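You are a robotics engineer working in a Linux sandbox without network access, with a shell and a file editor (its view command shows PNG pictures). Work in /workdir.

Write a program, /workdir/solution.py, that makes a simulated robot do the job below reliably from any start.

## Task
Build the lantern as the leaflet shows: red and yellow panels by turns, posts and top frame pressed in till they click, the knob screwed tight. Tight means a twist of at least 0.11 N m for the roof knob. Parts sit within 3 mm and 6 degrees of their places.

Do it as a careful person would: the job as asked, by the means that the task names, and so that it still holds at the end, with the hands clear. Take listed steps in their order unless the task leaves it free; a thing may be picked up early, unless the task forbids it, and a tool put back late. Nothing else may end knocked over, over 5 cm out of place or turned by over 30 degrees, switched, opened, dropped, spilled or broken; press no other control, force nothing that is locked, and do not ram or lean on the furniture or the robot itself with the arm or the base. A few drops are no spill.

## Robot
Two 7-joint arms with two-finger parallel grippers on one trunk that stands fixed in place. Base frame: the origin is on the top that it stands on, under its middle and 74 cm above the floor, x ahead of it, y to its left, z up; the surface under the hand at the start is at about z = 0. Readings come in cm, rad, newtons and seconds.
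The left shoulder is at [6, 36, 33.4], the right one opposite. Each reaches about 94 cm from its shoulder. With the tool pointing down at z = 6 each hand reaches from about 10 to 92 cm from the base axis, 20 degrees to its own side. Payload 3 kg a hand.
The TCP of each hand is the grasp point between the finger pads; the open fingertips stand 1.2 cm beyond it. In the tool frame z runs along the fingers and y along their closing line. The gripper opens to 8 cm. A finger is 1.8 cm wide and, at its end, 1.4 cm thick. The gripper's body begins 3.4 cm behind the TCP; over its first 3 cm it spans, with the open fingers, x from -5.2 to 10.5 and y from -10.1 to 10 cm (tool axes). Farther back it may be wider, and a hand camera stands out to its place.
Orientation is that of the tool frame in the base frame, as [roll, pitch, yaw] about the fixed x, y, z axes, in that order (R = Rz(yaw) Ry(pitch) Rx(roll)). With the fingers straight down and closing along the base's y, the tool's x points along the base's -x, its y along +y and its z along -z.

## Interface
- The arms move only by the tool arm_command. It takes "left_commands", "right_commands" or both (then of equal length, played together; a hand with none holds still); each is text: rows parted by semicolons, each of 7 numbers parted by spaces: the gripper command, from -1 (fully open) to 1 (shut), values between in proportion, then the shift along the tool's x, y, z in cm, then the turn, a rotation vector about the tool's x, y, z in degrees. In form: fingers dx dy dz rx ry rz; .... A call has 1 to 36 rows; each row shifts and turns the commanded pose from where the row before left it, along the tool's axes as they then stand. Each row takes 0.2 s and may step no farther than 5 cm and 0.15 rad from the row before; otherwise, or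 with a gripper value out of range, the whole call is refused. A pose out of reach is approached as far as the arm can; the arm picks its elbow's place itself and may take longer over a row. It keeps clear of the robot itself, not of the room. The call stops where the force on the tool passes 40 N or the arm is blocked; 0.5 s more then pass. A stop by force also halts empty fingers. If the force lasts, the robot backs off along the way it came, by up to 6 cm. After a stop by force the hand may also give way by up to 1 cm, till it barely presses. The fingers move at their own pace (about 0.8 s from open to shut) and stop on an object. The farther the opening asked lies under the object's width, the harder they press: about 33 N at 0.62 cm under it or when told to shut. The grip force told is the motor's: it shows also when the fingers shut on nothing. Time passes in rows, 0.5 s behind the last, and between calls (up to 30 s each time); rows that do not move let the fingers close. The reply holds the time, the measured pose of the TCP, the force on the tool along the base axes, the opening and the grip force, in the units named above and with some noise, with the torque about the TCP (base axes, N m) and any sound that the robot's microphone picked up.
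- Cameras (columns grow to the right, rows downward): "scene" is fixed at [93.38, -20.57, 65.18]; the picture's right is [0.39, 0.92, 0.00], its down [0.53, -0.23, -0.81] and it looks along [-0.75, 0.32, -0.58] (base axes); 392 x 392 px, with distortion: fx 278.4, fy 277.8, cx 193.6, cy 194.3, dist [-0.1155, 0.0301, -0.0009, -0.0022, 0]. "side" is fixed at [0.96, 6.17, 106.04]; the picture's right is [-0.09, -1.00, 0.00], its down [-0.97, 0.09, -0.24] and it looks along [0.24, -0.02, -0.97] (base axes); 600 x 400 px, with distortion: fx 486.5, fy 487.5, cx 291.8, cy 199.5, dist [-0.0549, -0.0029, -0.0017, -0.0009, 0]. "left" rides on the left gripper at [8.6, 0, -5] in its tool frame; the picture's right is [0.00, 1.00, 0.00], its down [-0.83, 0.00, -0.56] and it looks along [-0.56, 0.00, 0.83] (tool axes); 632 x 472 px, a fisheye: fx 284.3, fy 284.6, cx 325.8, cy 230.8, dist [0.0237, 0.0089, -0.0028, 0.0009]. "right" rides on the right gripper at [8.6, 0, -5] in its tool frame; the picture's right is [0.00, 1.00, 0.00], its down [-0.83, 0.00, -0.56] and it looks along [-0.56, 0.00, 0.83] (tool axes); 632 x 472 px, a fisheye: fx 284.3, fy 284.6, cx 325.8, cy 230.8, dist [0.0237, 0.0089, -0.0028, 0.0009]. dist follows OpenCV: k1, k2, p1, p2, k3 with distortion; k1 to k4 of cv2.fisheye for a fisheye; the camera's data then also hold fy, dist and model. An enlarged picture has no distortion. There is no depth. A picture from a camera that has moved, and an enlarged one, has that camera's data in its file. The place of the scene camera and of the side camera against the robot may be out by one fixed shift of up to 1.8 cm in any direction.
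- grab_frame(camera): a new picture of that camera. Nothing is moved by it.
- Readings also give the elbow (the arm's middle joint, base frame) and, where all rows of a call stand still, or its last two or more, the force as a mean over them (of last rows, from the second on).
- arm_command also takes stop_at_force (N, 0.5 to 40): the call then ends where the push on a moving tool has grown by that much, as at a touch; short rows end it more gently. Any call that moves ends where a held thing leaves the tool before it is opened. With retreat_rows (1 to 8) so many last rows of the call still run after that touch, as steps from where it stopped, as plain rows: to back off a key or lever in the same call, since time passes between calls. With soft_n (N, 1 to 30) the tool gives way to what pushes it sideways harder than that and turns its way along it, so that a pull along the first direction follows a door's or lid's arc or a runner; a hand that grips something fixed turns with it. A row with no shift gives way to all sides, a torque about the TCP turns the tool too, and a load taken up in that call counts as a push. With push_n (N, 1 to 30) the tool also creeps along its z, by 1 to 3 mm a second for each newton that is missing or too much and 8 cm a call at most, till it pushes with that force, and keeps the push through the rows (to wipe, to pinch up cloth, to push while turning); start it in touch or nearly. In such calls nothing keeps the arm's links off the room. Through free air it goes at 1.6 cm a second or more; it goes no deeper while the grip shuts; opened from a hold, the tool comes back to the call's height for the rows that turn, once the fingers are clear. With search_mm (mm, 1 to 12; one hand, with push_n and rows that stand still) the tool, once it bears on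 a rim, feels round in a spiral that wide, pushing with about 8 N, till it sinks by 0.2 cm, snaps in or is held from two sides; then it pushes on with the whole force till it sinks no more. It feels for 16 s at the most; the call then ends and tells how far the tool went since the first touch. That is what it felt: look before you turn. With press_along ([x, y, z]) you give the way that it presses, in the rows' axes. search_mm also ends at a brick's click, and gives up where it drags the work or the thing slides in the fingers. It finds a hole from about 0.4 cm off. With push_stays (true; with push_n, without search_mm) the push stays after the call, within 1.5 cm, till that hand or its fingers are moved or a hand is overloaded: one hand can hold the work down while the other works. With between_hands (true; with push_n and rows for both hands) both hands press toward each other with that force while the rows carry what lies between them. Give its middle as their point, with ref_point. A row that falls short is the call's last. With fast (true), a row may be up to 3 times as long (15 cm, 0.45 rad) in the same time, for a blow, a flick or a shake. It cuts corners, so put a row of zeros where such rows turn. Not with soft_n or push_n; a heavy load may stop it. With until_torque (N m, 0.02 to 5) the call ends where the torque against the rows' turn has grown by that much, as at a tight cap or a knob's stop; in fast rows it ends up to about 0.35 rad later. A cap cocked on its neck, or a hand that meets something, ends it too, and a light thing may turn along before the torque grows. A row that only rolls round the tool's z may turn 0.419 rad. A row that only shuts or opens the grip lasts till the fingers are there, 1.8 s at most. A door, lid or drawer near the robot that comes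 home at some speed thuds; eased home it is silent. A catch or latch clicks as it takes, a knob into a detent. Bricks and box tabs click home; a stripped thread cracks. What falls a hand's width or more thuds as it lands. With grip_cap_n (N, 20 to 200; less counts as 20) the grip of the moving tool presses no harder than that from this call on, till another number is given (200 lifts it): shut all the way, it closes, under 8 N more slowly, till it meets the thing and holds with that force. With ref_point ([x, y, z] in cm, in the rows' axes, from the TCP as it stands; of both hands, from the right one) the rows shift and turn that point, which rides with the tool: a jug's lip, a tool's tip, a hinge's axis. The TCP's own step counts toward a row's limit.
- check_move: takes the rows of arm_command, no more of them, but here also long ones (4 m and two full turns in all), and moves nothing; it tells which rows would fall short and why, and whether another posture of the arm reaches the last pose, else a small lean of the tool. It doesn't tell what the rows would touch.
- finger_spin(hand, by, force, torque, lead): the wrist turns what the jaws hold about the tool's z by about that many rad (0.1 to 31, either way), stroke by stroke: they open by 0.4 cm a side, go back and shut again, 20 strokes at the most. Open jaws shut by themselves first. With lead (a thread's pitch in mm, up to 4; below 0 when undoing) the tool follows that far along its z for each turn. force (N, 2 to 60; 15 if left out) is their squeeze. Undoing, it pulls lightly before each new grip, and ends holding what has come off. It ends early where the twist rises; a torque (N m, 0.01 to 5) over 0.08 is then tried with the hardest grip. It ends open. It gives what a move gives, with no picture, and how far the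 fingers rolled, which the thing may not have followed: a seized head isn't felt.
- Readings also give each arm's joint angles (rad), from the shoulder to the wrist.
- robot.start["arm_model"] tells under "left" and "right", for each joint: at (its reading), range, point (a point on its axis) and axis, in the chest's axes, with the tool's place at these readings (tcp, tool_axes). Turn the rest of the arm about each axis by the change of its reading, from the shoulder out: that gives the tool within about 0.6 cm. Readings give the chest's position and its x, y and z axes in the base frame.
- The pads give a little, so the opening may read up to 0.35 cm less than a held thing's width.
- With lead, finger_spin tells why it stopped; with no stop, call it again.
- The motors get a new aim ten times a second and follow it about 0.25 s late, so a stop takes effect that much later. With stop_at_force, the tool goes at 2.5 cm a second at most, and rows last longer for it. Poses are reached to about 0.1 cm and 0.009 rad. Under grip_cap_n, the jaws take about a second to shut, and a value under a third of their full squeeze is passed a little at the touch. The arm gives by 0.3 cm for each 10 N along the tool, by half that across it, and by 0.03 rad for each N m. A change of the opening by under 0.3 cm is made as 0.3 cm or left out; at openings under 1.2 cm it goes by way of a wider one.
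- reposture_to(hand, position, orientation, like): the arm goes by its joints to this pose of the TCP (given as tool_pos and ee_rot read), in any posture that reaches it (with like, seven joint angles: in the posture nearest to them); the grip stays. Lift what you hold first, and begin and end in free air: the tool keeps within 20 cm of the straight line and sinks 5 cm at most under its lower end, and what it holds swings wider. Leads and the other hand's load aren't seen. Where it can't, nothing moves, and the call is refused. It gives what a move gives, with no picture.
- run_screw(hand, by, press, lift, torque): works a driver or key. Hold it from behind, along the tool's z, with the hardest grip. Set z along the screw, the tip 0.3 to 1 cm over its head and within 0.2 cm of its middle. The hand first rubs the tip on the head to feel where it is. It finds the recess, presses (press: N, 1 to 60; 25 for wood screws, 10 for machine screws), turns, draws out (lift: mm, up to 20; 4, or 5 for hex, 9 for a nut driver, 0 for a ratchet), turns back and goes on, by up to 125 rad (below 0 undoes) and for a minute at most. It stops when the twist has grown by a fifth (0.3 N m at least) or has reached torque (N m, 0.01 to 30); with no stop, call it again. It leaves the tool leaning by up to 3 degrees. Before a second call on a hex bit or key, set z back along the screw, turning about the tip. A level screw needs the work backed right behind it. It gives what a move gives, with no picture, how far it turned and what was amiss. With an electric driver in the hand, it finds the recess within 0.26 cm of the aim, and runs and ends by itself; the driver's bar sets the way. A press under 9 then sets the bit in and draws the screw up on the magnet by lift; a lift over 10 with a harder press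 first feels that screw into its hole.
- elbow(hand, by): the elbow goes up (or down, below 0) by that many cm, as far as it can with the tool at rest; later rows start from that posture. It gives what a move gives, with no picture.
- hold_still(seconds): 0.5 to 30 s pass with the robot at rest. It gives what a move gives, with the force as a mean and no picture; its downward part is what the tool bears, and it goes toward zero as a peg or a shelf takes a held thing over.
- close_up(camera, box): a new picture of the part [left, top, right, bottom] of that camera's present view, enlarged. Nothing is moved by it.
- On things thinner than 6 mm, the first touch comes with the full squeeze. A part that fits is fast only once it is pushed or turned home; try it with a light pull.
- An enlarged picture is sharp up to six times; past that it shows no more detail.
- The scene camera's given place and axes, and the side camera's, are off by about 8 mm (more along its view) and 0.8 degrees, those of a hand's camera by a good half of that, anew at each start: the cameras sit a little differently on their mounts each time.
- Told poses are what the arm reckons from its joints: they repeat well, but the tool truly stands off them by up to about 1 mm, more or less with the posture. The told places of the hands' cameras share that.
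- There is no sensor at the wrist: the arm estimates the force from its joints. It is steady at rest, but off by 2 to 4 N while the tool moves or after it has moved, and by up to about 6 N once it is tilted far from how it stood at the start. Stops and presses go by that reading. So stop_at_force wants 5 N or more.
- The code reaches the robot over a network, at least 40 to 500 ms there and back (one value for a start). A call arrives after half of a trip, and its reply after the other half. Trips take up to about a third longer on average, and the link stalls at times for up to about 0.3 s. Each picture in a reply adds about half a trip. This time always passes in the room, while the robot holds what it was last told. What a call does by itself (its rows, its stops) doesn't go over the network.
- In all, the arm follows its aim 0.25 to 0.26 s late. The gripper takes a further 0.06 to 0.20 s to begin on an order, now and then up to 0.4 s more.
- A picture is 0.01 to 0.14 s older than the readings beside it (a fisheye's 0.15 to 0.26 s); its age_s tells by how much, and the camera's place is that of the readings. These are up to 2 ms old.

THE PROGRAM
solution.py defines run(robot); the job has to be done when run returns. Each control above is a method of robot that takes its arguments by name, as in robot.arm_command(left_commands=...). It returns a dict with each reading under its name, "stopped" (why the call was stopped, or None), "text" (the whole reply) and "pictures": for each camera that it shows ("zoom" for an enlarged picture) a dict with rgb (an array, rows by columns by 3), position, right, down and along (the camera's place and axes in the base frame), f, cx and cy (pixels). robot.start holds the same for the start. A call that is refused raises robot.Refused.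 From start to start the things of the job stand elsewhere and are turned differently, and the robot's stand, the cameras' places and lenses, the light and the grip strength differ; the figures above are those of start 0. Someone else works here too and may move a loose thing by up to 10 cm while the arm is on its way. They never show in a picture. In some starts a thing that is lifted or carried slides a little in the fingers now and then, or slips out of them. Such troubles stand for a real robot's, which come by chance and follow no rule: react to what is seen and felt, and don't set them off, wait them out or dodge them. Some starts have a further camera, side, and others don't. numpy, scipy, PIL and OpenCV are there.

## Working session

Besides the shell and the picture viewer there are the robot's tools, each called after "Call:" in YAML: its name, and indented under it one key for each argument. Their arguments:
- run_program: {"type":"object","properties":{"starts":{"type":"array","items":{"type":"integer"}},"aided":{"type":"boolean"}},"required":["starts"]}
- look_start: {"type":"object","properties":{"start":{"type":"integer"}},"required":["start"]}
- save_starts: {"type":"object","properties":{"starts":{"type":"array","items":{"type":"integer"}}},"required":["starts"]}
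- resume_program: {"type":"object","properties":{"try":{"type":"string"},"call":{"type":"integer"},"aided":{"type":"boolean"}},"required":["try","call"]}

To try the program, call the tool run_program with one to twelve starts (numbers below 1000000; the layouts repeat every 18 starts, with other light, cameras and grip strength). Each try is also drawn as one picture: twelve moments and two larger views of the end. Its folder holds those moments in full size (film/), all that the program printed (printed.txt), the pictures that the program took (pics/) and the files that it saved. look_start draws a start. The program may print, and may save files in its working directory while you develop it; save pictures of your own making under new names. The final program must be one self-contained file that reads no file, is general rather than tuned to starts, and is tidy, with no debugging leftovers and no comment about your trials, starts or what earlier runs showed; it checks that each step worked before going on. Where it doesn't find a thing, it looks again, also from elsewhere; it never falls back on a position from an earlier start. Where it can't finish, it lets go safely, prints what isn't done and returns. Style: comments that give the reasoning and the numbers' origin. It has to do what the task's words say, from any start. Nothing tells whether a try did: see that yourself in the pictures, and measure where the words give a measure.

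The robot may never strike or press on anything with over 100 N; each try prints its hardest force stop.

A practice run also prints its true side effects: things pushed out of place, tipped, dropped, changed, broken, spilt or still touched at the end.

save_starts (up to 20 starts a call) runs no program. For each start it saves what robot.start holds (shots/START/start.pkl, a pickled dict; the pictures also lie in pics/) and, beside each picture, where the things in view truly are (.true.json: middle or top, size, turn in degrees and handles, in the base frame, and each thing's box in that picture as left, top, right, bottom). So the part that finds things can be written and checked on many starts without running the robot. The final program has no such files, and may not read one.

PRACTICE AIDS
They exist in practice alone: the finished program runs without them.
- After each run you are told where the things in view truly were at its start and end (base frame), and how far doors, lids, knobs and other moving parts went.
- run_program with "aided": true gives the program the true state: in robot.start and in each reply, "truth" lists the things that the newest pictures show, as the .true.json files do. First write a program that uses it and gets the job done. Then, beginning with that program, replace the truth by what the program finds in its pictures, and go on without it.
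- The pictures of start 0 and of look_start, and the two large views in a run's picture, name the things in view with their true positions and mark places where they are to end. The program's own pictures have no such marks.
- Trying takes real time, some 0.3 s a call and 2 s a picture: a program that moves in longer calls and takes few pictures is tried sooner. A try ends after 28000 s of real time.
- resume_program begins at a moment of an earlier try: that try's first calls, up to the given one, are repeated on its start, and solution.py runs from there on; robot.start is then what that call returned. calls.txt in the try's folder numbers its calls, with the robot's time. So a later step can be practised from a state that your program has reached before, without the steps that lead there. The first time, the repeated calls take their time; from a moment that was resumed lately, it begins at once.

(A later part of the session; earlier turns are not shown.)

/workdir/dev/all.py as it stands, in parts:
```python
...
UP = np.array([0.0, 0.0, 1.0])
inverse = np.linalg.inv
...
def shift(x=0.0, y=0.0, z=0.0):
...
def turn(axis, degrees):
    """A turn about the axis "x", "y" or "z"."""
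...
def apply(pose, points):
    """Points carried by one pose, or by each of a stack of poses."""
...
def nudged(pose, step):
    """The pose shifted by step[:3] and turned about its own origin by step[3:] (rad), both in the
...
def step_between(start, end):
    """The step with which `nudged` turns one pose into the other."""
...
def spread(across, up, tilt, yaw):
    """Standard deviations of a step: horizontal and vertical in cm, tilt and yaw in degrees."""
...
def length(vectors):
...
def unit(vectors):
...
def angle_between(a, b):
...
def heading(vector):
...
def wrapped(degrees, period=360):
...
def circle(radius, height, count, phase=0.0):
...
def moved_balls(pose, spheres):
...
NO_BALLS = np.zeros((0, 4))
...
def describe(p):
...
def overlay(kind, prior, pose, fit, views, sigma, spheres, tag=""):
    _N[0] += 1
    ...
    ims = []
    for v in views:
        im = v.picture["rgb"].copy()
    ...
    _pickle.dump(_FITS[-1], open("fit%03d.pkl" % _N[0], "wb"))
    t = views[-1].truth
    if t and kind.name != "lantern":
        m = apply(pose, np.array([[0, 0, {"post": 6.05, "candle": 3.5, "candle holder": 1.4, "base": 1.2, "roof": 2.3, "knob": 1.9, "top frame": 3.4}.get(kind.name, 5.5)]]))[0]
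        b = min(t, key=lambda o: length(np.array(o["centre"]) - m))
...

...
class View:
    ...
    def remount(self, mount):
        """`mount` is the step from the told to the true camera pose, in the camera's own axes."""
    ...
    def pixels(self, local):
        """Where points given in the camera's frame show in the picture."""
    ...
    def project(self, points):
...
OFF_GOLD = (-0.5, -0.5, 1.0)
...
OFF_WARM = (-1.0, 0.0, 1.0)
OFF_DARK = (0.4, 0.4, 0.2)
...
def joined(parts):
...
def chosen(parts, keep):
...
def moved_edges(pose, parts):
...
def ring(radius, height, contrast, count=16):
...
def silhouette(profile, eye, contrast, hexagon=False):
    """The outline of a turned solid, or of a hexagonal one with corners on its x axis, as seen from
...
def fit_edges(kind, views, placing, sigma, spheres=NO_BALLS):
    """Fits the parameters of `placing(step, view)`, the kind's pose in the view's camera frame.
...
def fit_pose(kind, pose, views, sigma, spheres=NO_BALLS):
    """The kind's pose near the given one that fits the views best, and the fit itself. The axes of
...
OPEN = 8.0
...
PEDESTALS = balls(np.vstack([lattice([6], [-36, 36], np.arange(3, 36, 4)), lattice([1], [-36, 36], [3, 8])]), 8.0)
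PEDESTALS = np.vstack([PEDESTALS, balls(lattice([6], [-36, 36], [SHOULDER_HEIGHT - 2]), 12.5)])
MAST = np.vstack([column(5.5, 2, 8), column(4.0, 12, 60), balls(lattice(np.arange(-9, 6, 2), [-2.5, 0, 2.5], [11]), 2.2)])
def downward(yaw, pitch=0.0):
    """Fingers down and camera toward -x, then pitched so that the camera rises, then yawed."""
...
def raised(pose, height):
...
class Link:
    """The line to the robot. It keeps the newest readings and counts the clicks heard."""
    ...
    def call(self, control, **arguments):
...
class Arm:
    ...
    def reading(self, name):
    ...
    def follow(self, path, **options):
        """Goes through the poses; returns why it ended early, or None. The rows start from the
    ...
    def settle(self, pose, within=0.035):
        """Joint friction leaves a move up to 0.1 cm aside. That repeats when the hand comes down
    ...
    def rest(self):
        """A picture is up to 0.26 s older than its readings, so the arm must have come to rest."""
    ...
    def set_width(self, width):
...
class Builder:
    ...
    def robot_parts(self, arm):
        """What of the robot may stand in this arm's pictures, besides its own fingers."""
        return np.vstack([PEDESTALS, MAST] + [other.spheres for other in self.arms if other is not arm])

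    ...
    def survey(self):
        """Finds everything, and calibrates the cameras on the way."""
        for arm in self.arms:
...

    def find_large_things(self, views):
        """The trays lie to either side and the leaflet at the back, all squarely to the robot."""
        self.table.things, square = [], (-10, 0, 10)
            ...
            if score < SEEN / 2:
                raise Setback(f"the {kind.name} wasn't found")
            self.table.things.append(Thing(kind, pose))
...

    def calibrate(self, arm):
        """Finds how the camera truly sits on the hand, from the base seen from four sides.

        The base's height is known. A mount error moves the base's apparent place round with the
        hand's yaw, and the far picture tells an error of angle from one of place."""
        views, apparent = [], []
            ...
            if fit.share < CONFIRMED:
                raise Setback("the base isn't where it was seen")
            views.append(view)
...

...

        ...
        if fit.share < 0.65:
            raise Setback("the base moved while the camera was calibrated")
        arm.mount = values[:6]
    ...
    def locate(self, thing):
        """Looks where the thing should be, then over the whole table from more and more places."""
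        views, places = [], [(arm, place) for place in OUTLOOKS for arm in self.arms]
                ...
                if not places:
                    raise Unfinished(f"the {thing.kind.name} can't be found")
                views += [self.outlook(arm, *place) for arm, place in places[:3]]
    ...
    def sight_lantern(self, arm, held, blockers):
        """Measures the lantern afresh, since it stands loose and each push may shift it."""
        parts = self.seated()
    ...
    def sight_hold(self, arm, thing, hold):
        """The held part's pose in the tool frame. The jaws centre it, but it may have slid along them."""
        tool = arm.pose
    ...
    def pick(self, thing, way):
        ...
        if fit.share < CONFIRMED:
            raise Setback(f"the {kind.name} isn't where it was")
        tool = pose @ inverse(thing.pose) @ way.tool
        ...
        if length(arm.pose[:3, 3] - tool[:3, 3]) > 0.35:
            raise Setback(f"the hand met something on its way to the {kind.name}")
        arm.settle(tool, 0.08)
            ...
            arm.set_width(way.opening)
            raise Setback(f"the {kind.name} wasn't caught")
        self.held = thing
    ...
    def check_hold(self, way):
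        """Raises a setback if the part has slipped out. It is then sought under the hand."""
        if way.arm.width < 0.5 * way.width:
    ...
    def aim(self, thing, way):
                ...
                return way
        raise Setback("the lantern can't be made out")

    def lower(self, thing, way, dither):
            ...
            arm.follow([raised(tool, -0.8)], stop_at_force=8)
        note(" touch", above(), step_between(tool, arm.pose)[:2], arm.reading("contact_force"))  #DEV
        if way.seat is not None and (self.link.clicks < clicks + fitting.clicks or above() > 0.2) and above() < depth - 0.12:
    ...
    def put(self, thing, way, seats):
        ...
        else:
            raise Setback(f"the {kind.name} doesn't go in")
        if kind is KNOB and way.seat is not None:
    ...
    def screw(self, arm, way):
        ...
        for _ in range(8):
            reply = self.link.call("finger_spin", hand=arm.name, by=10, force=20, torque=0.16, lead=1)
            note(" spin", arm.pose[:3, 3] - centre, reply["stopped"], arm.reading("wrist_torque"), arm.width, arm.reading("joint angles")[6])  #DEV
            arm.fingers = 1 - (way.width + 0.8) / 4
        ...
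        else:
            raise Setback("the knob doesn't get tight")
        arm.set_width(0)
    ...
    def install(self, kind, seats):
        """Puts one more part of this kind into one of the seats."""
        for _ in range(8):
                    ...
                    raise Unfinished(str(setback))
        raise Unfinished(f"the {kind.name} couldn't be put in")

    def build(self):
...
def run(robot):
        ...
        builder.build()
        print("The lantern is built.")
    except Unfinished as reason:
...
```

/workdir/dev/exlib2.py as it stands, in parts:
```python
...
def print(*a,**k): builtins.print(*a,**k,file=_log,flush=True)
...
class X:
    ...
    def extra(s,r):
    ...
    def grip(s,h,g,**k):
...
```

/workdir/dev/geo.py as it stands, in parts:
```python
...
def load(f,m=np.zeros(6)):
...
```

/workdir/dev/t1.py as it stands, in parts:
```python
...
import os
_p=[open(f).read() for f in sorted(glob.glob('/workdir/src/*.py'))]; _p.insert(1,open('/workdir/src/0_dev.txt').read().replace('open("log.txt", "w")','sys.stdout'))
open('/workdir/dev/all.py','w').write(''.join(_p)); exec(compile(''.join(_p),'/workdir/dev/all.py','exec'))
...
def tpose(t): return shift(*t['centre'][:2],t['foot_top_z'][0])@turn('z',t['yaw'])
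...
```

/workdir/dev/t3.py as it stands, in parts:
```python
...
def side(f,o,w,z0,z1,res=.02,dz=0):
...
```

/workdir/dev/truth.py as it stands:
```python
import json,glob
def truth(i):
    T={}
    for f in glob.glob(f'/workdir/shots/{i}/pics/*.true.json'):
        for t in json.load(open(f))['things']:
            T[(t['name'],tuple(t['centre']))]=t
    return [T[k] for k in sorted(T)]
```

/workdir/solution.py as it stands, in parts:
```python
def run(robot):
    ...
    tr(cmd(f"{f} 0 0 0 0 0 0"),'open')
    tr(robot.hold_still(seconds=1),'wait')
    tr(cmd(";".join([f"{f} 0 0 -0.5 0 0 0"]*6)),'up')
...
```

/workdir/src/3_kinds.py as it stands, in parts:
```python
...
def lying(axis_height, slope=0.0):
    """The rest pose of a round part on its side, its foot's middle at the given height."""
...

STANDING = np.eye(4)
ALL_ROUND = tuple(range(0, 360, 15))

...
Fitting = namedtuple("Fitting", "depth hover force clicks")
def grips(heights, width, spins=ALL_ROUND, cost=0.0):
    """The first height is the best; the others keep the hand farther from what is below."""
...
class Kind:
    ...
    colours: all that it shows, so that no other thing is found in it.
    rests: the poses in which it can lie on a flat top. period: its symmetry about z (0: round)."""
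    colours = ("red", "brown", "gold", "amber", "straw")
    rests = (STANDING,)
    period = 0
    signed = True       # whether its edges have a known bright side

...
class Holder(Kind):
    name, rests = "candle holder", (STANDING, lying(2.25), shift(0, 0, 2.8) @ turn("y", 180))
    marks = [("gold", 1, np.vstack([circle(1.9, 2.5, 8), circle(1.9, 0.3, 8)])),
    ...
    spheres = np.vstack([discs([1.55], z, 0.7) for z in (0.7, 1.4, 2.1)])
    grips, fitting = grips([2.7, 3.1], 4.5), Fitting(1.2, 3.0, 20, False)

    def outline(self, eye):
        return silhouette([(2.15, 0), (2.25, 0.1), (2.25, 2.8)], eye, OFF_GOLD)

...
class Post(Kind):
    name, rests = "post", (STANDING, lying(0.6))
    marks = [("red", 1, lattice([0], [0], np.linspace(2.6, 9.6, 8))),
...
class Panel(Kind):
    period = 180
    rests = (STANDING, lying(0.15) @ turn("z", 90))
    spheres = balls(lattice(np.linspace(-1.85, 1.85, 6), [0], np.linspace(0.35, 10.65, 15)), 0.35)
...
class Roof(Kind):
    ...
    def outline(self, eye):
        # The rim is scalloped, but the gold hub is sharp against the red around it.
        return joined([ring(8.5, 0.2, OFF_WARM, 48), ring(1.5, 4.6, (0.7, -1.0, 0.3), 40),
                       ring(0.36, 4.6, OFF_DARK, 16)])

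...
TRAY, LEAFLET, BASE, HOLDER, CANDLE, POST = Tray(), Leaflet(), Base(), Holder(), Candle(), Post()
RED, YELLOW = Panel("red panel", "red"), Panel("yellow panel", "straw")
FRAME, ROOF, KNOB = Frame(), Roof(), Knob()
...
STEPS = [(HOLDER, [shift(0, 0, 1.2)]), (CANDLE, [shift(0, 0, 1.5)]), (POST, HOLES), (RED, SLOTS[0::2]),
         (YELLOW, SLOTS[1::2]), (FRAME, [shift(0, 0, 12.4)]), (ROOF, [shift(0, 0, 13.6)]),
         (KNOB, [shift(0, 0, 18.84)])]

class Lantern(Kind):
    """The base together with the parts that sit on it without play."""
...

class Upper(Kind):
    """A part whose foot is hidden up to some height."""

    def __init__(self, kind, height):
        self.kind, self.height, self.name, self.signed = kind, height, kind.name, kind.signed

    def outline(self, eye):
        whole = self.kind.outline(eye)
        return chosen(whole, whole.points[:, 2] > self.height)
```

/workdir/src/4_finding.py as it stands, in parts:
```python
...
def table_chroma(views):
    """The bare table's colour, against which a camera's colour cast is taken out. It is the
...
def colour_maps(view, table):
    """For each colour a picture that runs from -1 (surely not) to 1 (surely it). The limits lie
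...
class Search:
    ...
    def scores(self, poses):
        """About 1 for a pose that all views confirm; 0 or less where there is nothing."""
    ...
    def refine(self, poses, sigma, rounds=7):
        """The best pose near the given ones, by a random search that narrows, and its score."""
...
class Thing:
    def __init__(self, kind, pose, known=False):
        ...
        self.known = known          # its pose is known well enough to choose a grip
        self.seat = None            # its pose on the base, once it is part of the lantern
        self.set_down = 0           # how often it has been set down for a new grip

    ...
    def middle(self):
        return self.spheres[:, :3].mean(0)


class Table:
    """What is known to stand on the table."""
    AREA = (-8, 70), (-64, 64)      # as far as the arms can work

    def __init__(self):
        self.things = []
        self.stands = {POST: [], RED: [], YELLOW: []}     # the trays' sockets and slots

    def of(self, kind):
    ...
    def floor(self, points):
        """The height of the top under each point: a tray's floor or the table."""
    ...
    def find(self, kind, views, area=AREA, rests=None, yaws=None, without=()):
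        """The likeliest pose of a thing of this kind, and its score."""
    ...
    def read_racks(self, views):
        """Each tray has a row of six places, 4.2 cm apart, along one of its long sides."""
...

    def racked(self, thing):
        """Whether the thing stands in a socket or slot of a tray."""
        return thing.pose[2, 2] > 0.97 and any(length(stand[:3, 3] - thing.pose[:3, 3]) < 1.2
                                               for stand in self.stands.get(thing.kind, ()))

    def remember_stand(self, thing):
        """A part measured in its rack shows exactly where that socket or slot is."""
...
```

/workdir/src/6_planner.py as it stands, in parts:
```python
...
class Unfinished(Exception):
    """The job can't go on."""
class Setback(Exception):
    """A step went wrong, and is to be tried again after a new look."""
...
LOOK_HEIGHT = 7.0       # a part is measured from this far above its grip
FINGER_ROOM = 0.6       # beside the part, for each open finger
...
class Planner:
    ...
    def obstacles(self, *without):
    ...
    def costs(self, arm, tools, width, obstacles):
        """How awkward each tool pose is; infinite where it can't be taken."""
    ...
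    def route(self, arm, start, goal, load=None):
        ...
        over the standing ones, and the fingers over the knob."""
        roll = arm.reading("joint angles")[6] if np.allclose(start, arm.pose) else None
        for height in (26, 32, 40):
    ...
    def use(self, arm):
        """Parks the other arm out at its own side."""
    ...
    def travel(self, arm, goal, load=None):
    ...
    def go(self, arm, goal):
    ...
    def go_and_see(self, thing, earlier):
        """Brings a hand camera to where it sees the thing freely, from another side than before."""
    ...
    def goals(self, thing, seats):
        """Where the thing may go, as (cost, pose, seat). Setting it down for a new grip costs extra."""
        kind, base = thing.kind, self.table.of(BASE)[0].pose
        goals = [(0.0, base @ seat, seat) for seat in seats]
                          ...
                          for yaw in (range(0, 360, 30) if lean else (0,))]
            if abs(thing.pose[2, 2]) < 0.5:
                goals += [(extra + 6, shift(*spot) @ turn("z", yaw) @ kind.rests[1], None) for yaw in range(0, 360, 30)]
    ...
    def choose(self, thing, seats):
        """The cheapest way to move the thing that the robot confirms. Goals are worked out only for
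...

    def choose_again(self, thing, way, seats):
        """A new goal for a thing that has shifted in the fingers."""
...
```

```bash
cd /workdir; cp -r src /tmp/src_before; python3 - <<'E'
import re
def sub(f,a,b,n=1):
    s=open(f).read(); assert s.count(a)>=1,(f,a); open(f,'w').write(s.replace(a,b) if n==0 else s.replace(a,b,n))
K='src/3_kinds.py'
sub(K,'''    rests: the poses in which it can lie on a flat top. period: its symmetry about z (0: round)."""''',
'''    rests: the poses in which it can lie on a flat top. period: its symmetry about z (0: round).
    twins: turns that leave its colours where they are, so that only its edges tell them apart."""''')
sub(K,'''    rests = (STANDING,)
    period = 0
''','''    rests, twins = (STANDING,), ()
    period = 0
''')
sub(K,'''STANDING = np.eye(4)
''','''def upside_down(height):
    return shift(0, 0, height) @ turn("y", 180)


STANDING = np.eye(4)
''')
sub(K,'''    name, rests = "candle holder", (STANDING, lying(2.25), shift(0, 0, 2.8) @ turn("y", 180))''',
'''    name, rests, twins = "candle holder", (STANDING, lying(2.25)), (upside_down(2.8),)''')
sub(K,'''grips([2.7, 3.1], 4.5), Fitting(1.2, 3.0, 20, False)''','''grips([2.7, 3.1, 1.4, 0.1], 4.5), Fitting(1.2, 3.0, 20, False)''')
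sub(K,'''        return silhouette([(2.15, 0), (2.25, 0.1), (2.25, 2.8)], eye, OFF_GOLD)''',
'''        outside = silhouette([(2.15, 0), (2.25, 0.1), (2.25, 2.8)], eye, OFF_GOLD)
        return joined([outside, ring(1.89, 2.7, OFF_DARK, 30)]) if eye[2] > 4 else outside''')
sub(K,'''    name, rests = "post", (STANDING, lying(0.6))''','''    name, rests, twins = "post", (STANDING, lying(0.6)), (upside_down(12.4),)''')
sub(K,'''    rests = (STANDING, lying(0.15) @ turn("z", 90))''','''    rests, twins = (STANDING, lying(0.15) @ turn("z", 90)), (upside_down(12.1),)''')
sub(K,'''        # The rim is scalloped, but the gold hub is sharp against the red around it.
        return joined([ring(8.5, 0.2, OFF_WARM, 48), ring(1.5, 4.6, (0.7, -1.0, 0.3), 40),
                       ring(0.36, 4.6, OFF_DARK, 16)])''',
'''        return joined([silhouette([(8.6, 0), (8.6, 0.35)], eye, OFF_WARM), ring(0.35, 4.6, OFF_DARK, 16),
                       silhouette([(1.5, 3.2), (1.5, 4.6)], eye, (0.3, -1.0, 0.6))])      # gold on red''')
s=open(K).read(); i=s.index('class Lantern(Kind)')
s=s[:i]+'''class Upper(Kind):
    """A part whose foot is hidden up to some height."""

    def __init__(self, kind, height):
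        self.kind, self.height, self.name, self.signed = kind, height, kind.name, kind.signed

    def outline(self, eye):
        whole = self.kind.outline(eye)
        return chosen(whole, whole.points[:, 2] >= self.height)


class Lantern(Kind):
    """The lantern as far as it is built; its parts are (kind, seat) pairs, the base first."""
    name, period = "lantern", 60

    def __init__(self, parts=((BASE, STANDING),)):
        self.parts = parts
        self.spheres = np.vstack([moved_balls(seat, kind.spheres) for kind, seat in parts])
        self.colours = {colour for kind, _ in parts for colour in kind.colours}
        # Seen from above, the highest of the wide parts hides all under it.
        top, seat = [part for part in parts if part[0] in (BASE, FRAME, ROOF)][-1]
        self.marks = [(colour, sign, apply(seat, points)) for colour, sign, points in top.marks]
        self.shown = [(top, seat)]
        if top is BASE:
            # Against the red panels, only the posts' tops stand out.
            post = Upper(POST, 9.0) if parts[-1][0] in (RED, YELLOW) else POST
            self.shown += [(post, seat) for kind, seat in parts if kind is POST]

    def has(self, kind, seat):
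        return any(other is kind and length(place[:3, 3] - seat[:3, 3]) < 1 for other, place in self.parts)

    def outline(self, eye):
        return joined([moved_edges(seat, kind.outline(apply(inverse(seat), eye[None])[0]))
                       for kind, seat in self.shown])
'''
open(K,'w').write(s)

F='src/4_finding.py'
sub(F,'''        self.seat = None            # its pose on the base, once it is part of the lantern
''','')
sub(F,'''        return self.spheres[:, :3].mean(0)

''','''        return self.spheres[:, :3].mean(0)

    def found_at(self, pose):
        """Of the upright poses that look alike, it takes the one that is turned the least."""
        if self.kind.period and pose[2, 2] > 0.9:
            turned = heading(pose[:3, 0]) - heading(self.pose[:3, 0])
            pose = pose @ turn("z", wrapped(turned, self.kind.period) - turned)
        self.pose = pose

''')
sub(F,'''        self.things = []
        self.stands''','''        self.things, self.lantern = [], None
        self.stands''')
P='src/6_planner.py'
sub(P,'self.table.of(BASE)[0].pose','self.table.lantern.pose')
sub(P,'if abs(thing.pose[2, 2]) < 0.5:','if thing.pose[2, 2] < 0.5:')
E
cat > src/7_job.py <<'E'

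# ------------------------------------------------------------------------------------------------
# Looking
# ------------------------------------------------------------------------------------------------

SEEN = 0.3          # colour score; true finds reach 0.35 to 0.9
CONFIRMED = 0.45    # share of edges; true fits reach 0.65 to 0.95

# Tool poses (x, y, z, yaw) from which the left camera overlooks the table; the right one's are
# their mirror images. The first three are always taken; the others serve a wider search.
OUTLOOKS = [(38, 34, 36, -15), (38, 29, 36, -90), (34, 24, 36, -175),
            (32, 10, 30, -180), (36, 52, 34, -150), (50, 36, 34, 0)]


def around(point, radius=13):
    """The area in which a thing is sought first: it may have been moved by 10 cm."""
    return [(middle - radius, middle + radius) for middle in point[:2]]


class Eyes:
    """Finds and measures things with the hand cameras, and keeps the table up to date."""

    def __init__(self, arms, table, planner):
        self.arms, self.table, self.planner = arms, table, planner

    def robot_parts(self, arm):
        """What of the robot may stand in this arm's pictures, besides its own fingers."""
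        return np.vstack([PEDESTALS, MAST] + [other.spheres for other in self.arms if other is not arm])

    def glance(self, arm, load=NO_BALLS):
        view = arm.glance(np.vstack([self.robot_parts(arm), load]))
        if arm.table is not None:
            view.colours = colour_maps(view, arm.table)
        return view

    def zoom(self, arm, spheres, margin=0.5):
        corners = spheres[:, None, :3] + (spheres[:, None, 3:] + margin) * np.vstack([np.eye(3), -np.eye(3)])
        view = arm.zoom(corners.reshape(-1, 3), self.robot_parts(arm))
        view.colours = colour_maps(view, arm.table)
        return view

    def measure(self, kind, pose, views, sigma, without, load=NO_BALLS):
        """Fits a pose, leaving out the edges that the load and all things but one hide."""
        spheres = np.vstack([self.table.spheres(without), load])
        spheres = spheres[length(spheres[:, :3] - pose[:3, 3]) < 35] * [1, 1, 1, 0.85]
        found, fit = fit_pose(kind, pose, views, sigma, spheres)
        overlay(kind, pose, found, fit, views, sigma, spheres)  #DEV
        return found, fit

    def outlook(self, arm, x, y, z, yaw):
        self.planner.go(arm, shift(x, y * arm.side, z) @ downward(yaw * arm.side))
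        arm.rest()
        return self.glance(arm)

    def survey(self):
        """Finds everything, and calibrates the cameras on the way."""
        for arm in self.arms:
            arm.follow([raised(arm.pose, max(0, 37 - arm.pose[2, 3]))])
        views = {}
        for arm in self.arms:
            views[arm] = [self.outlook(arm, *place) for place in OUTLOOKS[:3]]
            arm.table = table_chroma(views[arm])
            for view in views[arm]:
                view.colours = colour_maps(view, arm.table)
        every = [view for arm in self.arms for view in views[arm]]
        self.find_large_things(every)
        for arm in reversed(self.arms):
            self.calibrate(arm)
            for view in views[arm]:
                view.remount(arm.mount)
        base = self.table.lantern.pose
        self.find_large_things(every)
        self.table.lantern.pose, self.table.lantern.known = base, True
        self.table.read_racks(every)
        for kind in (HOLDER, KNOB, CANDLE):
            pose, score = self.table.find(kind, every, rests=kind.rests[:2 if kind is KNOB else 1])
            note("found", kind.name, describe(pose), score)  #DEV
            self.table.things.append(Thing(kind, pose))

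    def find_large_things(self, views):
        """The trays lie to either side and the leaflet at the back, all squarely to the robot."""
        self.table.things, square, base = [], (-10, 0, 10), Lantern()
        for kind, area, yaws in ((TRAY, [(15, 55), (0, 55)], square), (TRAY, [(15, 55), (-55, 0)], square),
                                 (LEAFLET, [(50, 90), (-30, 30)], square), (ROOF, Table.AREA, None),
                                 (base, Table.AREA, None), (FRAME, Table.AREA, None)):
            pose, score = self.table.find(kind, views, area, kind.rests[:1], yaws)
            note("found", kind.name, describe(pose), score)  #DEV
            if score < SEEN / 2:
                raise Setback(f"the {kind.name} wasn't found")
            self.table.things.append(Thing(kind, pose))
        self.table.lantern = self.table.of(base)[0]

    def calibrate(self, arm):
        """Finds how the camera truly sits on the hand, from the base seen from four sides.

        The base's height is known. A mount error moves the base's apparent place round with the
        hand's yaw, and the far picture tells an error of angle from one of place."""
        base, views, apparent = self.table.lantern, [], []
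        for yaw, height, aside in ((-180, 20, (2, 0)), (-90, 14, (0, 0)), (-90, 34, (0, 22)), (0, 17, (-3, 0))):
            x, y = base.pose[:2, 3]
            self.planner.go(arm, shift(x + aside[0], y + aside[1] * arm.side, height) @ downward(yaw * arm.side))
            arm.rest()
            view = self.zoom(arm, base.spheres, 1.5)
            pose, _ = self.table.search(BASE, [view], base).refine(base.pose[None], spread(0.8, 0.5, 0, 3))
            pose, fit = self.measure(BASE, pose, [view], spread(0.4, 0.8, 0.5, 2), base)
            if fit.share < CONFIRMED:
                raise Setback("the base isn't where it was seen")
            views.append(view)
            apparent.append(pose)

        def placing(values, view):
            return (inverse(view.told @ nudged(np.eye(4), values[:6]))
                    @ nudged(base.pose, [*values[6:8], 0, 0, 0, values[8]]))

        def misses(values):
            holes = circle(6, 2.25, 6)
            return np.concatenate([values / doubt] + [
                (view.pixels(apply(placing(values, view), holes)) - view.project(apply(pose, holes))).ravel()
                for view, pose in zip(views, apparent)])

        doubt = np.r_[spread(0.6, 0.6, 0.5, 0.5), 2, 2, 0.1]
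        rough = least_squares(misses, np.zeros(9)).x
        fit = fit_edges(BASE, views, lambda step, view: placing(rough + step, view),
                        np.r_[spread(0.1, 0.1, 0.25, 0.25), 0.1, 0.1, 0.01])
        values = rough + fit.step
        note("mount", arm.name, values, fit.share, fit.doubt)  #DEV
        if fit.share < 0.65:
            raise Setback("the base moved while the camera was calibrated")
        arm.mount = values[:6]
        base.pose = nudged(base.pose, [*values[6:8], 0, 0, 0, values[8]])

    def inspect(self, thing):
        """Measures a thing from two sides, and notes whether it is there. Returns the whole pictures."""
        kind, wholes, zooms = thing.kind, [], []
        for _ in range(2):
            arm = self.planner.go_and_see(thing, zooms)
            arm.rest()
            wholes.append(self.glance(arm))
            pose, score = self.table.find(kind, wholes, around(thing.middle), without=[thing])
            note("inspect", kind.name, describe(pose), score)  #DEV
            if score < SEEN / 2:
                return wholes
            thing.found_at(pose)
            zooms.append(self.zoom(arm, thing.spheres, 1.5))
        search = self.table.search(kind, zooms, thing)
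        level, _ = search.refine(thing.pose[None], spread(0.3, 0, 0, 5))
        fits = [self.measure(kind, level @ twin, zooms, spread(0.3, 0.08, 0.7, 5), thing)
                for twin in (STANDING, *kind.twins)]
        pose, fit = max(fits, key=lambda entry: entry[1].count * (1 if entry[0][2, 2] > -0.5 else 0.9))
        if fit.share < 0.7:
            # It may lie on a rim or on another thing.
            askew, _ = search.refine(pose[None], spread(0.5, 0.6, 8, 8), 10)
            askew, better = self.measure(kind, askew, zooms, spread(0.3, 0.3, 4, 4), thing)
            if better.share > fit.share + 0.15:
                pose, fit = askew, better
        thing.pose = pose
        thing.known = fit.share > CONFIRMED and search.scores(pose[None])[0] > SEEN / 2
        return wholes

    def locate(self, thing):
        """Looks where the thing should be, then over the whole table from more and more places."""
        places = [(arm, place) for place in OUTLOOKS for arm in self.arms]
        places.sort(key=lambda entry: entry[0].side * thing.middle[1] < 0)
        views = self.inspect(thing)
        while not thing.known:
            if not places:
                raise Unfinished(f"the {thing.kind.name} can't be found")
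            views += [self.outlook(arm, *place) for arm, place in places[:3]]
            del places[:3]
            pose, score = self.table.find(thing.kind, views, without=[thing])
            note("search", thing.kind.name, describe(pose), score)  #DEV
            if score > SEEN:
                thing.found_at(pose)
                views += self.inspect(thing)

    def sight_loose(self, arm, thing):
        """A last look before the grip: the thing's pose as this arm's own camera has it."""
        kind = thing.kind
        view = self.zoom(arm, thing.spheres, 1.0)
        if self.table.racked(thing):
            # It can lean a little in its stand, a panel only sideways.
            sigma = np.r_[0.35, 0.35, 0.05, np.radians([1.5, 0.3 if kind.period else 1.5, 1.5])]
            pose, fit = self.measure(Upper(kind, 1.7), thing.pose, [view], sigma, thing)
        else:
            pose, fit = self.measure(kind, thing.pose, [view], spread(0.25, 0.05, 0.5, 2), thing)
        if fit.share < CONFIRMED:
            raise Setback(f"the {kind.name} isn't where it was")
        return pose

    def sight_hold(self, arm, kind, hold):
        """The held part's pose in the tool frame. The jaws centre it, but it may have slid along them."""
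        tool, fits = arm.pose, []
        view = self.zoom(arm, moved_balls(tool @ hold, kind.spheres))
        for sigma in (np.r_[0.12, 0.06, 0.1, np.radians([0.4, 1.2, 1.5])],
                      np.r_[0.5, 0.06, 0.6, np.radians([0.4, 6, 4])]):
            fit = fit_edges(kind, [view], lambda step, _: inverse(view.pose) @ tool @ nudged(STANDING, step) @ hold,
                            sigma)
            fits.append((fit.share, nudged(STANDING, fit.step) @ hold))
            overlay(kind, tool @ hold, tool @ fits[-1][1], fit, [view], sigma, NO_BALLS, "hold")  #DEV
            if fit.share > 0.8:
                break
        tight, wide = fits[0], fits[-1]
        return wide[1] if wide[0] > max(tight[0] + 0.08, CONFIRMED) else tight[1]

    def sight_lantern(self, arm, held, load):
        """Measures the lantern afresh, since it stands loose and each push may shift it."""
        lantern = self.table.lantern
        spheres = lantern.spheres
        view = self.zoom(arm, spheres[spheres[:, 2] > lantern.kind.shown[0][1][2, 3]])
        pose, fit = self.measure(lantern.kind, lantern.pose, [view], spread(0.2, 0.08, 0.2, 1.5), held, load)
        lantern.known = fit.share > CONFIRMED and fit.count > 25
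        if not lantern.known:
            pose, score = self.table.find(lantern.kind, [self.glance(arm, load)], around(lantern.middle),
                                          without=[lantern, held])
            note("lantern?", describe(pose), score)  #DEV
            if score < SEEN:
                return
        lantern.found_at(pose)

    def sight_seated(self, arm, thing):
        """The pose of a part that has been let go in its seat, or None if it isn't there."""
        kind, sunk = thing.kind, thing.kind.fitting.depth * (thing.pose[2, 3] < BASE.top)
        sigma = np.r_[0.1, 0.05, 0.1, np.radians([3, 0.3, 0.5])] if kind.period else spread(0.12, 0.25, 1, 1)
        pose, fit = self.measure(Upper(kind, sunk), thing.pose, [self.zoom(arm, thing.spheres)], sigma, thing)
        return pose if fit.share > CONFIRMED and length(pose[:3, 3] - thing.pose[:3, 3]) < 0.6 else None


# ------------------------------------------------------------------------------------------------
# Handling
# ------------------------------------------------------------------------------------------------

class Builder:
    def __init__(self, robot):
        self.link, self.table = Link(robot), Table()
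        self.arms = [Arm(self.link, "left"), Arm(self.link, "right")]
        self.planner = Planner(self.arms, self.table)
        self.eyes = Eyes(self.arms, self.table, self.planner)
        self.held = None        # the way of the part that is in a hand

    def pick(self, thing, way):
        """Takes the thing up. Its pose stays that of the place it came from."""
        arm, kind = way.arm, thing.kind
        arm.fingers = -1.0
        look = raised(way.tool, LOOK_HEIGHT)
        # From right above its grip, a panel would be seen edge-on.
        self.planner.go(arm, self.planner.aside(arm, look, 5) if way.width < 0.5 else look)
        arm.rest()
        pose = self.eyes.sight_loose(arm, thing)
        tool = pose @ inverse(thing.pose) @ way.tool
        thing.pose = pose
        if self.table.racked(thing):
            self.table.remember_stand(thing)
        arm.fingers = 1 - way.opening / 4
        arm.follow([raised(tool, LOOK_HEIGHT), raised(tool, 4.5)], stop_at_force=12)
        arm.settle(raised(tool, 4.5), 0.08)
        arm.follow([tool], stop_at_force=12)
        if length(arm.pose[:3, 3] - tool[:3, 3]) > 0.35:
            raise Setback(f"the hand met something on its way to the {kind.name}")
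        arm.settle(tool, 0.08)
        off = (inverse(arm.pose) @ tool)[:3, 3] * [1, 0, 1]
        arm.set_width(0)
        note("gripped", kind.name, arm.width, off)  #DEV
        if not max(0.12, way.width - 0.45) < arm.width < way.width + 0.5:
            arm.set_width(way.opening)
            raise Setback(f"the {kind.name} wasn't caught")
        thing.pose = tool @ way.hold
        self.held = way._replace(hold=shift(*off) @ way.hold)

    def check_hold(self, thing):
        """Raises a setback if the part has slipped out. It is then sought under the hand."""
        way, kind = self.held, thing.kind
        if way.arm.width < 0.5 * way.width:
            self.held, middle = None, kind.spheres[:, :3].mean(0, keepdims=True)
            drift = apply(way.arm.pose @ way.hold, middle) - apply(kind.rests[-1], middle)
            thing.pose = shift(*drift[0, :2]) @ kind.rests[-1]
            raise Setback(f"the {kind.name} slipped out")

    def carry(self, thing, goal):
        arm = self.held.arm
        try:
            if length(arm.pose[:2, 3] - goal[:2, 3]) < 5 and length(step_between(arm.pose, goal)[3:]) < 0.15:
                arm.follow([raised(arm.pose, goal[2, 3] - arm.pose[2, 3]), goal])
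            else:
                self.planner.travel(arm, goal, (thing, self.held.hold))
            arm.rest()
        finally:
            self.check_hold(thing)

    def aim(self, thing):
        """Hovers by the goal, and measures both the part in the fingers and the lantern."""
        arm, kind, lantern = self.held.arm, thing.kind, self.table.lantern
        for attempt in range(3):
            way = self.held
            hover = raised(way.goal, kind.fitting.hover) @ inverse(way.hold)
            if way.seat is not None and kind in (FRAME, ROOF):
                # These hide the lantern under them, so it is sighted past their side.
                hover = self.planner.aside(arm, raised(hover, 2), 15 + 2 * attempt, thing)
            elif way.seat is not None and way.width < 0.5:
                # A panel's dark foot shows against the table, but not against the slot and the posts.
                hover = shift(*4 * unit((way.goal - lantern.pose)[:3, 3] * [1, 1, 0])) @ hover
            self.carry(thing, hover)
            self.held = way = way._replace(hold=self.eyes.sight_hold(arm, kind, way.hold))
            if way.seat is None:
                return
            self.eyes.sight_lantern(arm, thing, moved_balls(arm.pose @ way.hold, kind.spheres))
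            self.held = way._replace(goal=lantern.pose @ way.seat)
            if lantern.known:
                return
        raise Setback("the lantern can't be made out")

    def lower(self, thing, dither):
        """Lowers the part by feel and presses it home; returns whether it got there."""
        way, fitting, clicks = self.held, thing.kind.fitting, self.link.clicks
        arm, tool = way.arm, shift(*dither) @ way.goal @ inverse(way.hold)
        depth = fitting.depth if way.seat is not None else 1.6 * self.table.is_stand(thing.kind, way.goal)

        def above():
            self.check_hold(thing)
            return arm.pose[2, 3] - tool[2, 3]

        def home():
            return self.link.clicks > clicks if fitting.clicks and way.seat is not None else abs(above()) < 0.3

        if length(arm.pose[:2, 3] - tool[:2, 3]) > 1.5:
            arm.follow([raised(tool, above())])
        if fitting.hover > depth + 3:
            arm.settle(raised(tool, fitting.hover - 0.5), 0.05)
        if not arm.follow([raised(tool, depth + 0.4)], stop_at_force=8):
            arm.settle(raised(tool, depth + 0.4))
            arm.follow([raised(tool, -0.8)], stop_at_force=8)
        note(" touch", above(), step_between(tool, arm.pose)[:2], arm.reading("contact_force"))  #DEV
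        if not home() and -0.3 < above() < depth - 0.12:
            # It has found the chamfer, so a firm push can only bring it home.
            arm.follow([raised(arm.pose, -above() - 1.5)], stop_at_force=fitting.force)
            arm.rest()
            note(" pressed", above(), step_between(tool, arm.pose)[:2], arm.reading("contact_force"), self.link.clicks)  #DEV
        return home()

    def put(self, thing, seats):
        """Brings the held part to its goal and lets go. After two misses it aims a little aside, by
        about the width of the chamfers, each time another way."""
        arm, kind = self.held.arm, thing.kind
        for dither in [np.zeros(3), np.zeros(3), *circle(0.13, 0, 4, 45)]:
            self.aim(thing)
            if not self.planner.still_fits(thing, self.held):
                self.held = self.planner.choose_again(thing, self.held, seats) or self.held
                self.aim(thing)
            if self.lower(thing, dither):
                break
        else:
            raise Setback(f"the {kind.name} doesn't go in")
        way, tool = self.held, arm.pose
        if kind is KNOB and way.seat is not None:
            way = self.screw(way)
        thing.pose = way.goal
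        self.let_go(way)
        if way.seat is None:
            thing.known = self.table.racked(thing)
            thing.set_down += 1
        else:
            if not kind.fitting.clicks:
                self.verify(thing, way, tool)
            self.table.things.remove(thing)
            self.table.lantern.kind = Lantern((*self.table.lantern.kind.parts, (kind, way.seat)))

    def let_go(self, way):
        arm, self.held = way.arm, None
        if way.width < 0.5:
            # A panel tips over against its slot's wall from 1.6 degrees on. Jaws that open by only
            # 0.16 cm a side keep it under that till it has come to rest.
            arm.set_width(0.62)
            self.link.call("hold_still", seconds=1)
            arm.follow([raised(arm.pose, height) for height in np.arange(0.5, 3.1, 0.5)])
        else:
            arm.set_width(min(OPEN, way.width + 2 * FINGER_ROOM))
            arm.follow([raised(arm.pose, 3)], stop_at_force=12)
        arm.fingers = -1.0 if way.width > 2 else arm.fingers
        arm.follow([raised(arm.pose, LOOK_HEIGHT - 3)])

    def verify(self, thing, way, tool):
        """Looks whether a part that doesn't click sits in its place. A panel that leans is taken
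        again with the tool pose it went in with, which sets it upright."""
        arm, panel, missed = way.arm, way.width < 0.5, 0
        for _ in range(4):
            arm.fingers, look = -1.0, raised(tool, LOOK_HEIGHT)
            if panel or missed:
                arm.follow([self.planner.aside(arm, look, 5 + 2 * missed, thing)])
            arm.rest()
            pose = self.eyes.sight_seated(arm, thing)
            if pose is None:
                missed += 1
                if missed == 2:
                    raise Setback(f"the {thing.kind.name} hasn't stayed in its place")
            elif panel and angle_between(pose[:3, 2], UP) > 2:
                note("  LEANS")  #DEV
                arm.fingers = 1 - 2.4 / 4       # its top may be 0.7 cm aside
                arm.follow([look])
                arm.settle(raised(tool, 4))
                if not arm.follow([tool], stop_at_force=8):
                    arm.set_width(0)
                self.let_go(way)
            else:
                return

    def screw(self, way):
        """Spins the knob down its thread and twists it tight; returns the way with its new seat."""
        arm, start = way.arm, way.arm.pose
        for _ in range(8):
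            reply = self.link.call("finger_spin", hand=arm.name, by=10, force=20, torque=0.16, lead=1)
            note(" spin", arm.pose[:3, 3] - start[:3, 3], reply["stopped"], reply["fingers rolled"], arm.reading("wrist_torque"), arm.width, arm.reading("joint angles")[6])  #DEV
            arm.fingers = 1 - (way.width + 1.2) / 4
            arm.follow([raised(start, arm.pose[2, 3] - start[2, 3])])
            if reply["stopped"]:
                break
        else:
            raise Setback("the knob doesn't get tight")
        arm.set_width(0)
        for k in range(3):
            arm.follow([arm.pose @ turn("z", 13)], push_n=18)
            note(" twist", describe(arm.pose), arm.reading("wrist_torque"), arm.reading("contact_force"), arm.width)  #DEV
        seat = raised(way.seat, -0.64)
        return way._replace(seat=seat, goal=self.table.lantern.pose @ seat)

    def put_back(self, thing):
        """Frees the hand by the one way that is sure to be open: back to where the part came from."""
        self.held = self.held._replace(goal=thing.pose, seat=None)
        try:
            self.put(thing, [])
        except Setback as setback:
            if self.held:
                raise Unfinished(str(setback))

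    def install(self, kind, seats):
        """Puts one more part of this kind into one of the seats."""
        lantern = self.table.lantern
        free = [seat for seat in seats if not lantern.kind.has(kind, seat)]
        for _ in range(10):
            # Taking the farthest first frees the racks' far places for those that need a new grip.
            thing = max(self.table.of(kind), key=lambda t: (not self.table.racked(t) or t.set_down > 0, t.pose[0, 3]))
            note("=====", kind.name, describe(thing.pose), self.link.readings["clock"], "call", self.link.count); checkpoint(self)  #DEV
            try:
                for stray in (lantern, thing):
                    if not stray.known:
                        self.eyes.locate(stray)
                self.pick(thing, self.planner.choose(thing, free))
                self.put(thing, free)
                if thing not in self.table.things:
                    return
            except Setback as setback:
                print(f"Trying again: {setback}.")
                note("SETBACK", setback)  #DEV
                if self.held:
                    self.put_back(thing)
                thing.known = False
        raise Unfinished(f"the {kind.name} couldn't be put in")

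    def survey(self):
        for _ in range(4):
            try:
                return self.eyes.survey()
            except Setback as setback:
                print(f"Looking again: {setback}.")
                note("SETBACK", setback)  #DEV
        raise Unfinished("the parts can't be made out")

    def missing(self):
        """The names of the parts that aren't in yet."""
        built = self.table.lantern.kind if self.table.lantern else Lantern()
        return [kind.name for kind, seats in STEPS for seat in seats if not built.has(kind, seat)]

    def finish(self):
        """Sets down whatever is still held, by feel, and takes both hands away."""
        if self.held:
            arm = self.held.arm
            arm.follow([raised(arm.pose, -arm.pose[2, 3])], stop_at_force=6)
            self.let_go(self.held)
        try:
            self.planner.use(None)
        except Setback as setback:
            print(f"The hands stay where they are: {setback}.")


def run(robot):
    builder = Builder(robot)
    try:
        builder.survey()
        for kind, seats in STEPS:
            for _ in seats:
                builder.install(kind, seats)
        print("The lantern is built.")
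    except Unfinished as reason:
        print(f"Stopped, as {reason}. Not put in: {', '.join(builder.missing())}.")
    builder.finish()
E
python3 - <<'E'
def sub(f,a,b):
    s=open(f).read(); assert s.count(a)==1,(f,a); open(f,'w').write(s.replace(a,b))
sub('/workdir/src/4_finding.py','''    def racked(self, thing):
        """Whether the thing stands in a socket or slot of a tray."""
        return thing.pose[2, 2] > 0.97 and any(length(stand[:3, 3] - thing.pose[:3, 3]) < 1.2
                                               for stand in self.stands.get(thing.kind, ()))
''','''    def is_stand(self, kind, pose):
        """Whether a part with this pose stands in a socket or slot of a tray."""
        return pose[2, 2] > 0.97 and any(length(stand[:3, 3] - pose[:3, 3]) < 1.2 for stand in self.stands.get(kind, ()))

    def racked(self, thing):
        return self.is_stand(thing.kind, thing.pose)
''')
sub('/workdir/src/6_planner.py','''    def choose_again(self''','''    def still_fits(self, thing, way):
        """Whether the hand has room at the goal with the hold as it has turned out."""
        tool = way.goal @ inverse(way.hold)
        return np.isfinite(self.costs(way.arm, tool[None], way.width + 0.4, self.obstacles(thing))[0])

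    def choose_again(self''')
D='/workdir/src/0_dev.txt'
s=open(D).read()
s+='''def checkpoint(b):
    t = b.table
    _pickle.dump(dict(things=[(x.kind.name, x.pose.tolist(), bool(x.known), x.set_down) for x in t.things], parts=[(k.name, p.tolist()) for k, p in t.lantern.kind.parts],
                      stands={k.name: np.array(v).tolist() for k, v in t.stands.items()}, arms=[(a.mount.tolist(), a.table.tolist(), a.fingers, a in b.planner.busy) for a in b.arms],
                      readings={k: np.array(v).tolist() for k, v in b.link.readings.items() if k.startswith(("left_", "right_", "clock"))}, count=b.link.count), open("cp%04d.pkl" % b.link.count, "wb"))
'''
s=s.replace('''    t = views[-1].truth
''','''    t = views[-1].truth
    if t and tag == "" and kind.name == "lantern": note("      lean", [(o["name"][:4], o["tilt"]) for o in t if "panel" in o["name"] and length(np.array(o["centre"][:2]) - pose[:2, 3]) < 7], [(o["centre"], o["yaw"]) for o in t if "base" in o["name"]])
''')
open(D,'w').write(s)
E
cat > dev/build.py <<'E'
import glob,sys,pickle,re
# build.py [final | resume RUN CALL | extra.py]
a=sys.argv[1:]; dev=a[:1]!=['final']
parts=[open(f).read() for f in sorted(glob.glob('/workdir/src/*.py'))]
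if dev: parts.insert(1,open('/workdir/src/0_dev.txt').read())
s='\n'.join(p.strip('\n')+'\n\n' for p in parts).rstrip('\n')+'\n'
if not dev: s=''.join(l for l in s.splitlines(True) if '#DEV' not in l)
if a[:1]==['resume']:
    d=glob.glob('/workdir/runs/'+a[1]+'*')[0]; cp=pickle.load(open(f'{d}/cp{int(a[2]):04d}.pkl','rb'))
    pic=pickle.load(open('/workdir/shots/0/start.pkl','rb'))
    s+='''
_CP = %r
def _restore(robot):
    K = {k.name: k for k in (TRAY, LEAFLET, BASE, HOLDER, CANDLE, POST, RED, YELLOW, FRAME, ROOF, KNOB)}
    start = dict(_CP["readings"]); start.update(robot.start); start["pictures"] = {h: robot.grab_frame(camera=h)["pictures"][h] for h in ("left", "right")}
    class R:
        def __getattr__(s, n): return start if n == "start" else getattr(robot, n)
    b = Builder(R()); t = b.table; b.link.count = _CP["count"] + 2; b.link.pictures = 2
    K["lantern"] = Lantern(tuple((K[n], np.array(p)) for n, p in _CP["parts"]))
    for n, p, known, sd in _CP["things"]:
        t.things.append(Thing(K[n], np.array(p), known)); t.things[-1].set_down = sd
    t.lantern = t.of(K["lantern"])[0]; t.stands = {K[n]: list(np.array(v)) for n, v in _CP["stands"].items()}; t.stands[YELLOW] = t.stands[RED]
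    b.planner.busy = set()
    for arm, (m, c, f, busy) in zip(b.arms, _CP["arms"]):
        arm.mount, arm.table, arm.fingers = np.array(m), np.array(c), f
        if busy: b.planner.busy.add(arm)
    return b
def run(robot):
    b = _restore(robot); left = %d
    try:
        for kind, seats in STEPS:
            for _ in range(b.missing().count(kind.name)):
                if left: b.install(kind, seats); left -= 1
    except Unfinished as r: print("Stopped", r)
    b.finish()
'''%(cp,int(a[3]) if len(a)>3 and a[3].isdigit() else 99)
if a and a[-1].endswith('.py'): s+=open(a[-1]).read()
open('/workdir/solution.py','w').write(s); compile(s,'solution.py','exec'); print(len(s.splitlines()),'lines')
E
cat > dev/t8.py <<'E'
exec(open('/workdir/dev/t1.py').read())
# planner dry run with a fake robot
W=pickle.load(open('/workdir/dev/worlds.pkl','rb')); TR=pickle.load(open('/workdir/dev/truth.pkl','rb'))
K={k.name:k for k in (TRAY,LEAFLET,BASE,HOLDER,CANDLE,POST,RED,YELLOW,FRAME,ROOF,KNOB)}
class R: 
    start=pickle.load(open('/workdir/shots/0/start.pkl','rb'))
Arm.reaches=lambda s,p:True
Planner.use=lambda s,a:None
_note=note
def note(*a):
    if a[0]=='WAY': _note(*a)
def world(l):
    b=Builder(R()); tb=b.table; tb.things=[Thing(K[n],p,K[n] in (POST,RED,YELLOW)) for n,p in W[l]]
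    tb.lantern=tb.of(BASE)[0]; tb.lantern.kind=Lantern()
    tb.of(CANDLE)[0].pose=tpose(TR[l]['battery candle'][0])
    sl=[t.pose for t in tb.of(RED)+tb.of(YELLOW)]; tb.stands={POST:[t.pose for t in tb.of(POST)],RED:sl,YELLOW:sl}
    return b
def dry(b,kind,seats):
    tb=b.table
    for rep in range(5):
        th=max(tb.of(kind),key=lambda t:(not tb.racked(t) or t.set_down>0,t.pose[0,3]))
        free=[s for s in seats if not tb.lantern.kind.has(kind,s)]
        print('%-8s'%kind.name[:8],end='')
        try: w=b.planner.choose(th,free); seat=w.seat
        except Setback as e: print('FAIL',e,describe(th.pose)); seat=free[0]
        if seat is not None:
            tb.things.remove(th); tb.lantern.kind=Lantern((*tb.lantern.kind.parts,(kind,seat))); return
        th.pose=w.goal; th.set_down+=1
        if kind is KNOB and w.goal[2,2]>.8: th.pose=shift(*w.goal[:2,3],tb.floor(w.goal[None,:3,3])[0])
if __name__=='__main__':
  for l in map(int,sys.argv[1:]):
    b=world(l); print('LAYOUT',l)
    for kind,seats in STEPS:
        for _ in seats: dry(b,kind,seats)
E
python3 dev/build.py; python3 -m pyflakes solution.py 2>&1 | head; time python3 dev/t8.py 0
```

```text
1922 lines
python3.13: No module named pyflakes
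LAYOUT 0
candle h   0 WAY 9.5 left (0.72 23.80 3.75 t40.0 h-120 y60) -> (31.68 5.33 4.95 t40.0 h-32 y148) True 4.5
candle     1 WAY 2.7 right (10.70 21.00 4.70 t20.0 h-43 y137) -> (31.68 5.33 6.20 t20.0 h-92 y88) True 3.6
post       3 WAY 1.1 right (38.66 -30.42 10.60 t10.0 h15 y15) -> (26.41 2.47 11.20 t10.0 h163 y163) True 1.2
post       6 WAY 1.4 left (34.46 -30.39 10.60 t0.0 h-45 y135) -> (31.52 -0.66 11.20 t0.0 h-152 y28) True 1.2
post       7 WAY 1.4 left (30.26 -30.37 10.60 t0.0 h135 y-45) -> (36.96 8.20 11.20 t0.0 h28 y-152) True 1.2
post       7 WAY 1.7 left (26.06 -30.35 10.60 t10.0 h45 y-135) -> (36.80 2.20 11.20 t10.0 h118 y-62) True 1.2
post       8 WAY 2.2 left (21.86 -30.32 10.60 t20.0 h30 y-150) -> (31.84 11.33 11.20 t20.0 h-32 y148) True 1.2
post       9 WAY 3.7 left (17.66 -30.30 10.60 t30.0 h30 y-150) -> (26.57 8.47 11.20 t30.0 h-92 y88) True 1.2
red pane   9 WAY 2.9 left (35.79 40.60 10.30 t0.0 h-89 y91) -> (34.16 0.77 10.90 t0.0 h28 y-152) True 0.3
red pane   9 WAY 13.5 left (23.19 40.43 11.60 t40.0 h1 y1) -> (35.79 40.60 11.60 t40.0 h1 y1) False 4.4
red pane   9 WAY 3.2 left (35.79 40.60 10.30 t0.0 h-89 y91) -> (34.40 9.76 10.90 t0.0 h148 y-32) True 0.3
red pane  10 WAY 22.4 right (18.99 40.37 11.60 t20.0 h1 y-179) -> (35.79 40.60 11.60 t20.0 h-179 y1) False 4.4
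red pane  10 WAY 3.3 right (35.79 40.60 10.90 t10.0 h-89 y91) -> (26.49 5.47 11.50 t10.0 h-92 y88) True 0.3
yellow p  10 WAY 1.2 left (39.99 40.66 10.30 t0.0 h-89 y91) -> (36.88 5.20 10.90 t0.0 h88 y-92) True 0.3
yellow p  10 WAY 2.9 right (31.59 40.55 10.90 t10.0 h-89 y91) -> (28.97 0.90 11.50 t10.0 h-32 y148) True 0.3
yellow p  11 WAY 4.5 right (27.39 40.49 10.30 t10.0 h-89 y-89) -> (29.21 9.90 10.90 t10.0 h-152 y-152) True 0.3
top fram  11 WAY 1.4 left (34.57 25.96 4.30 t20.0 h-12 y-12) -> (31.68 5.33 16.10 t20.0 h-77 y-77) True 2.2
roof      12 WAY 0.8 left (31.71 -16.36 5.35 t0.0 h-67 y113) -> (31.68 5.33 18.35 t0.0 h-137 y43) True 3.0
knob      16 WAY 13.5 left (16.88 -19.72 2.93 t33.2 h53 y-103) -> (28.78 33.00 2.36 t50.4 h17 y15) False 2.55
knob      17 WAY 1.8 right (28.00 33.00 2.05 t0.0 h-135 y45) -> (31.68 5.33 20.29 t0.0 h-62 y118) True 2.55
real	0m17.793s
user	0m17.438s
sys	0m0.230s
```

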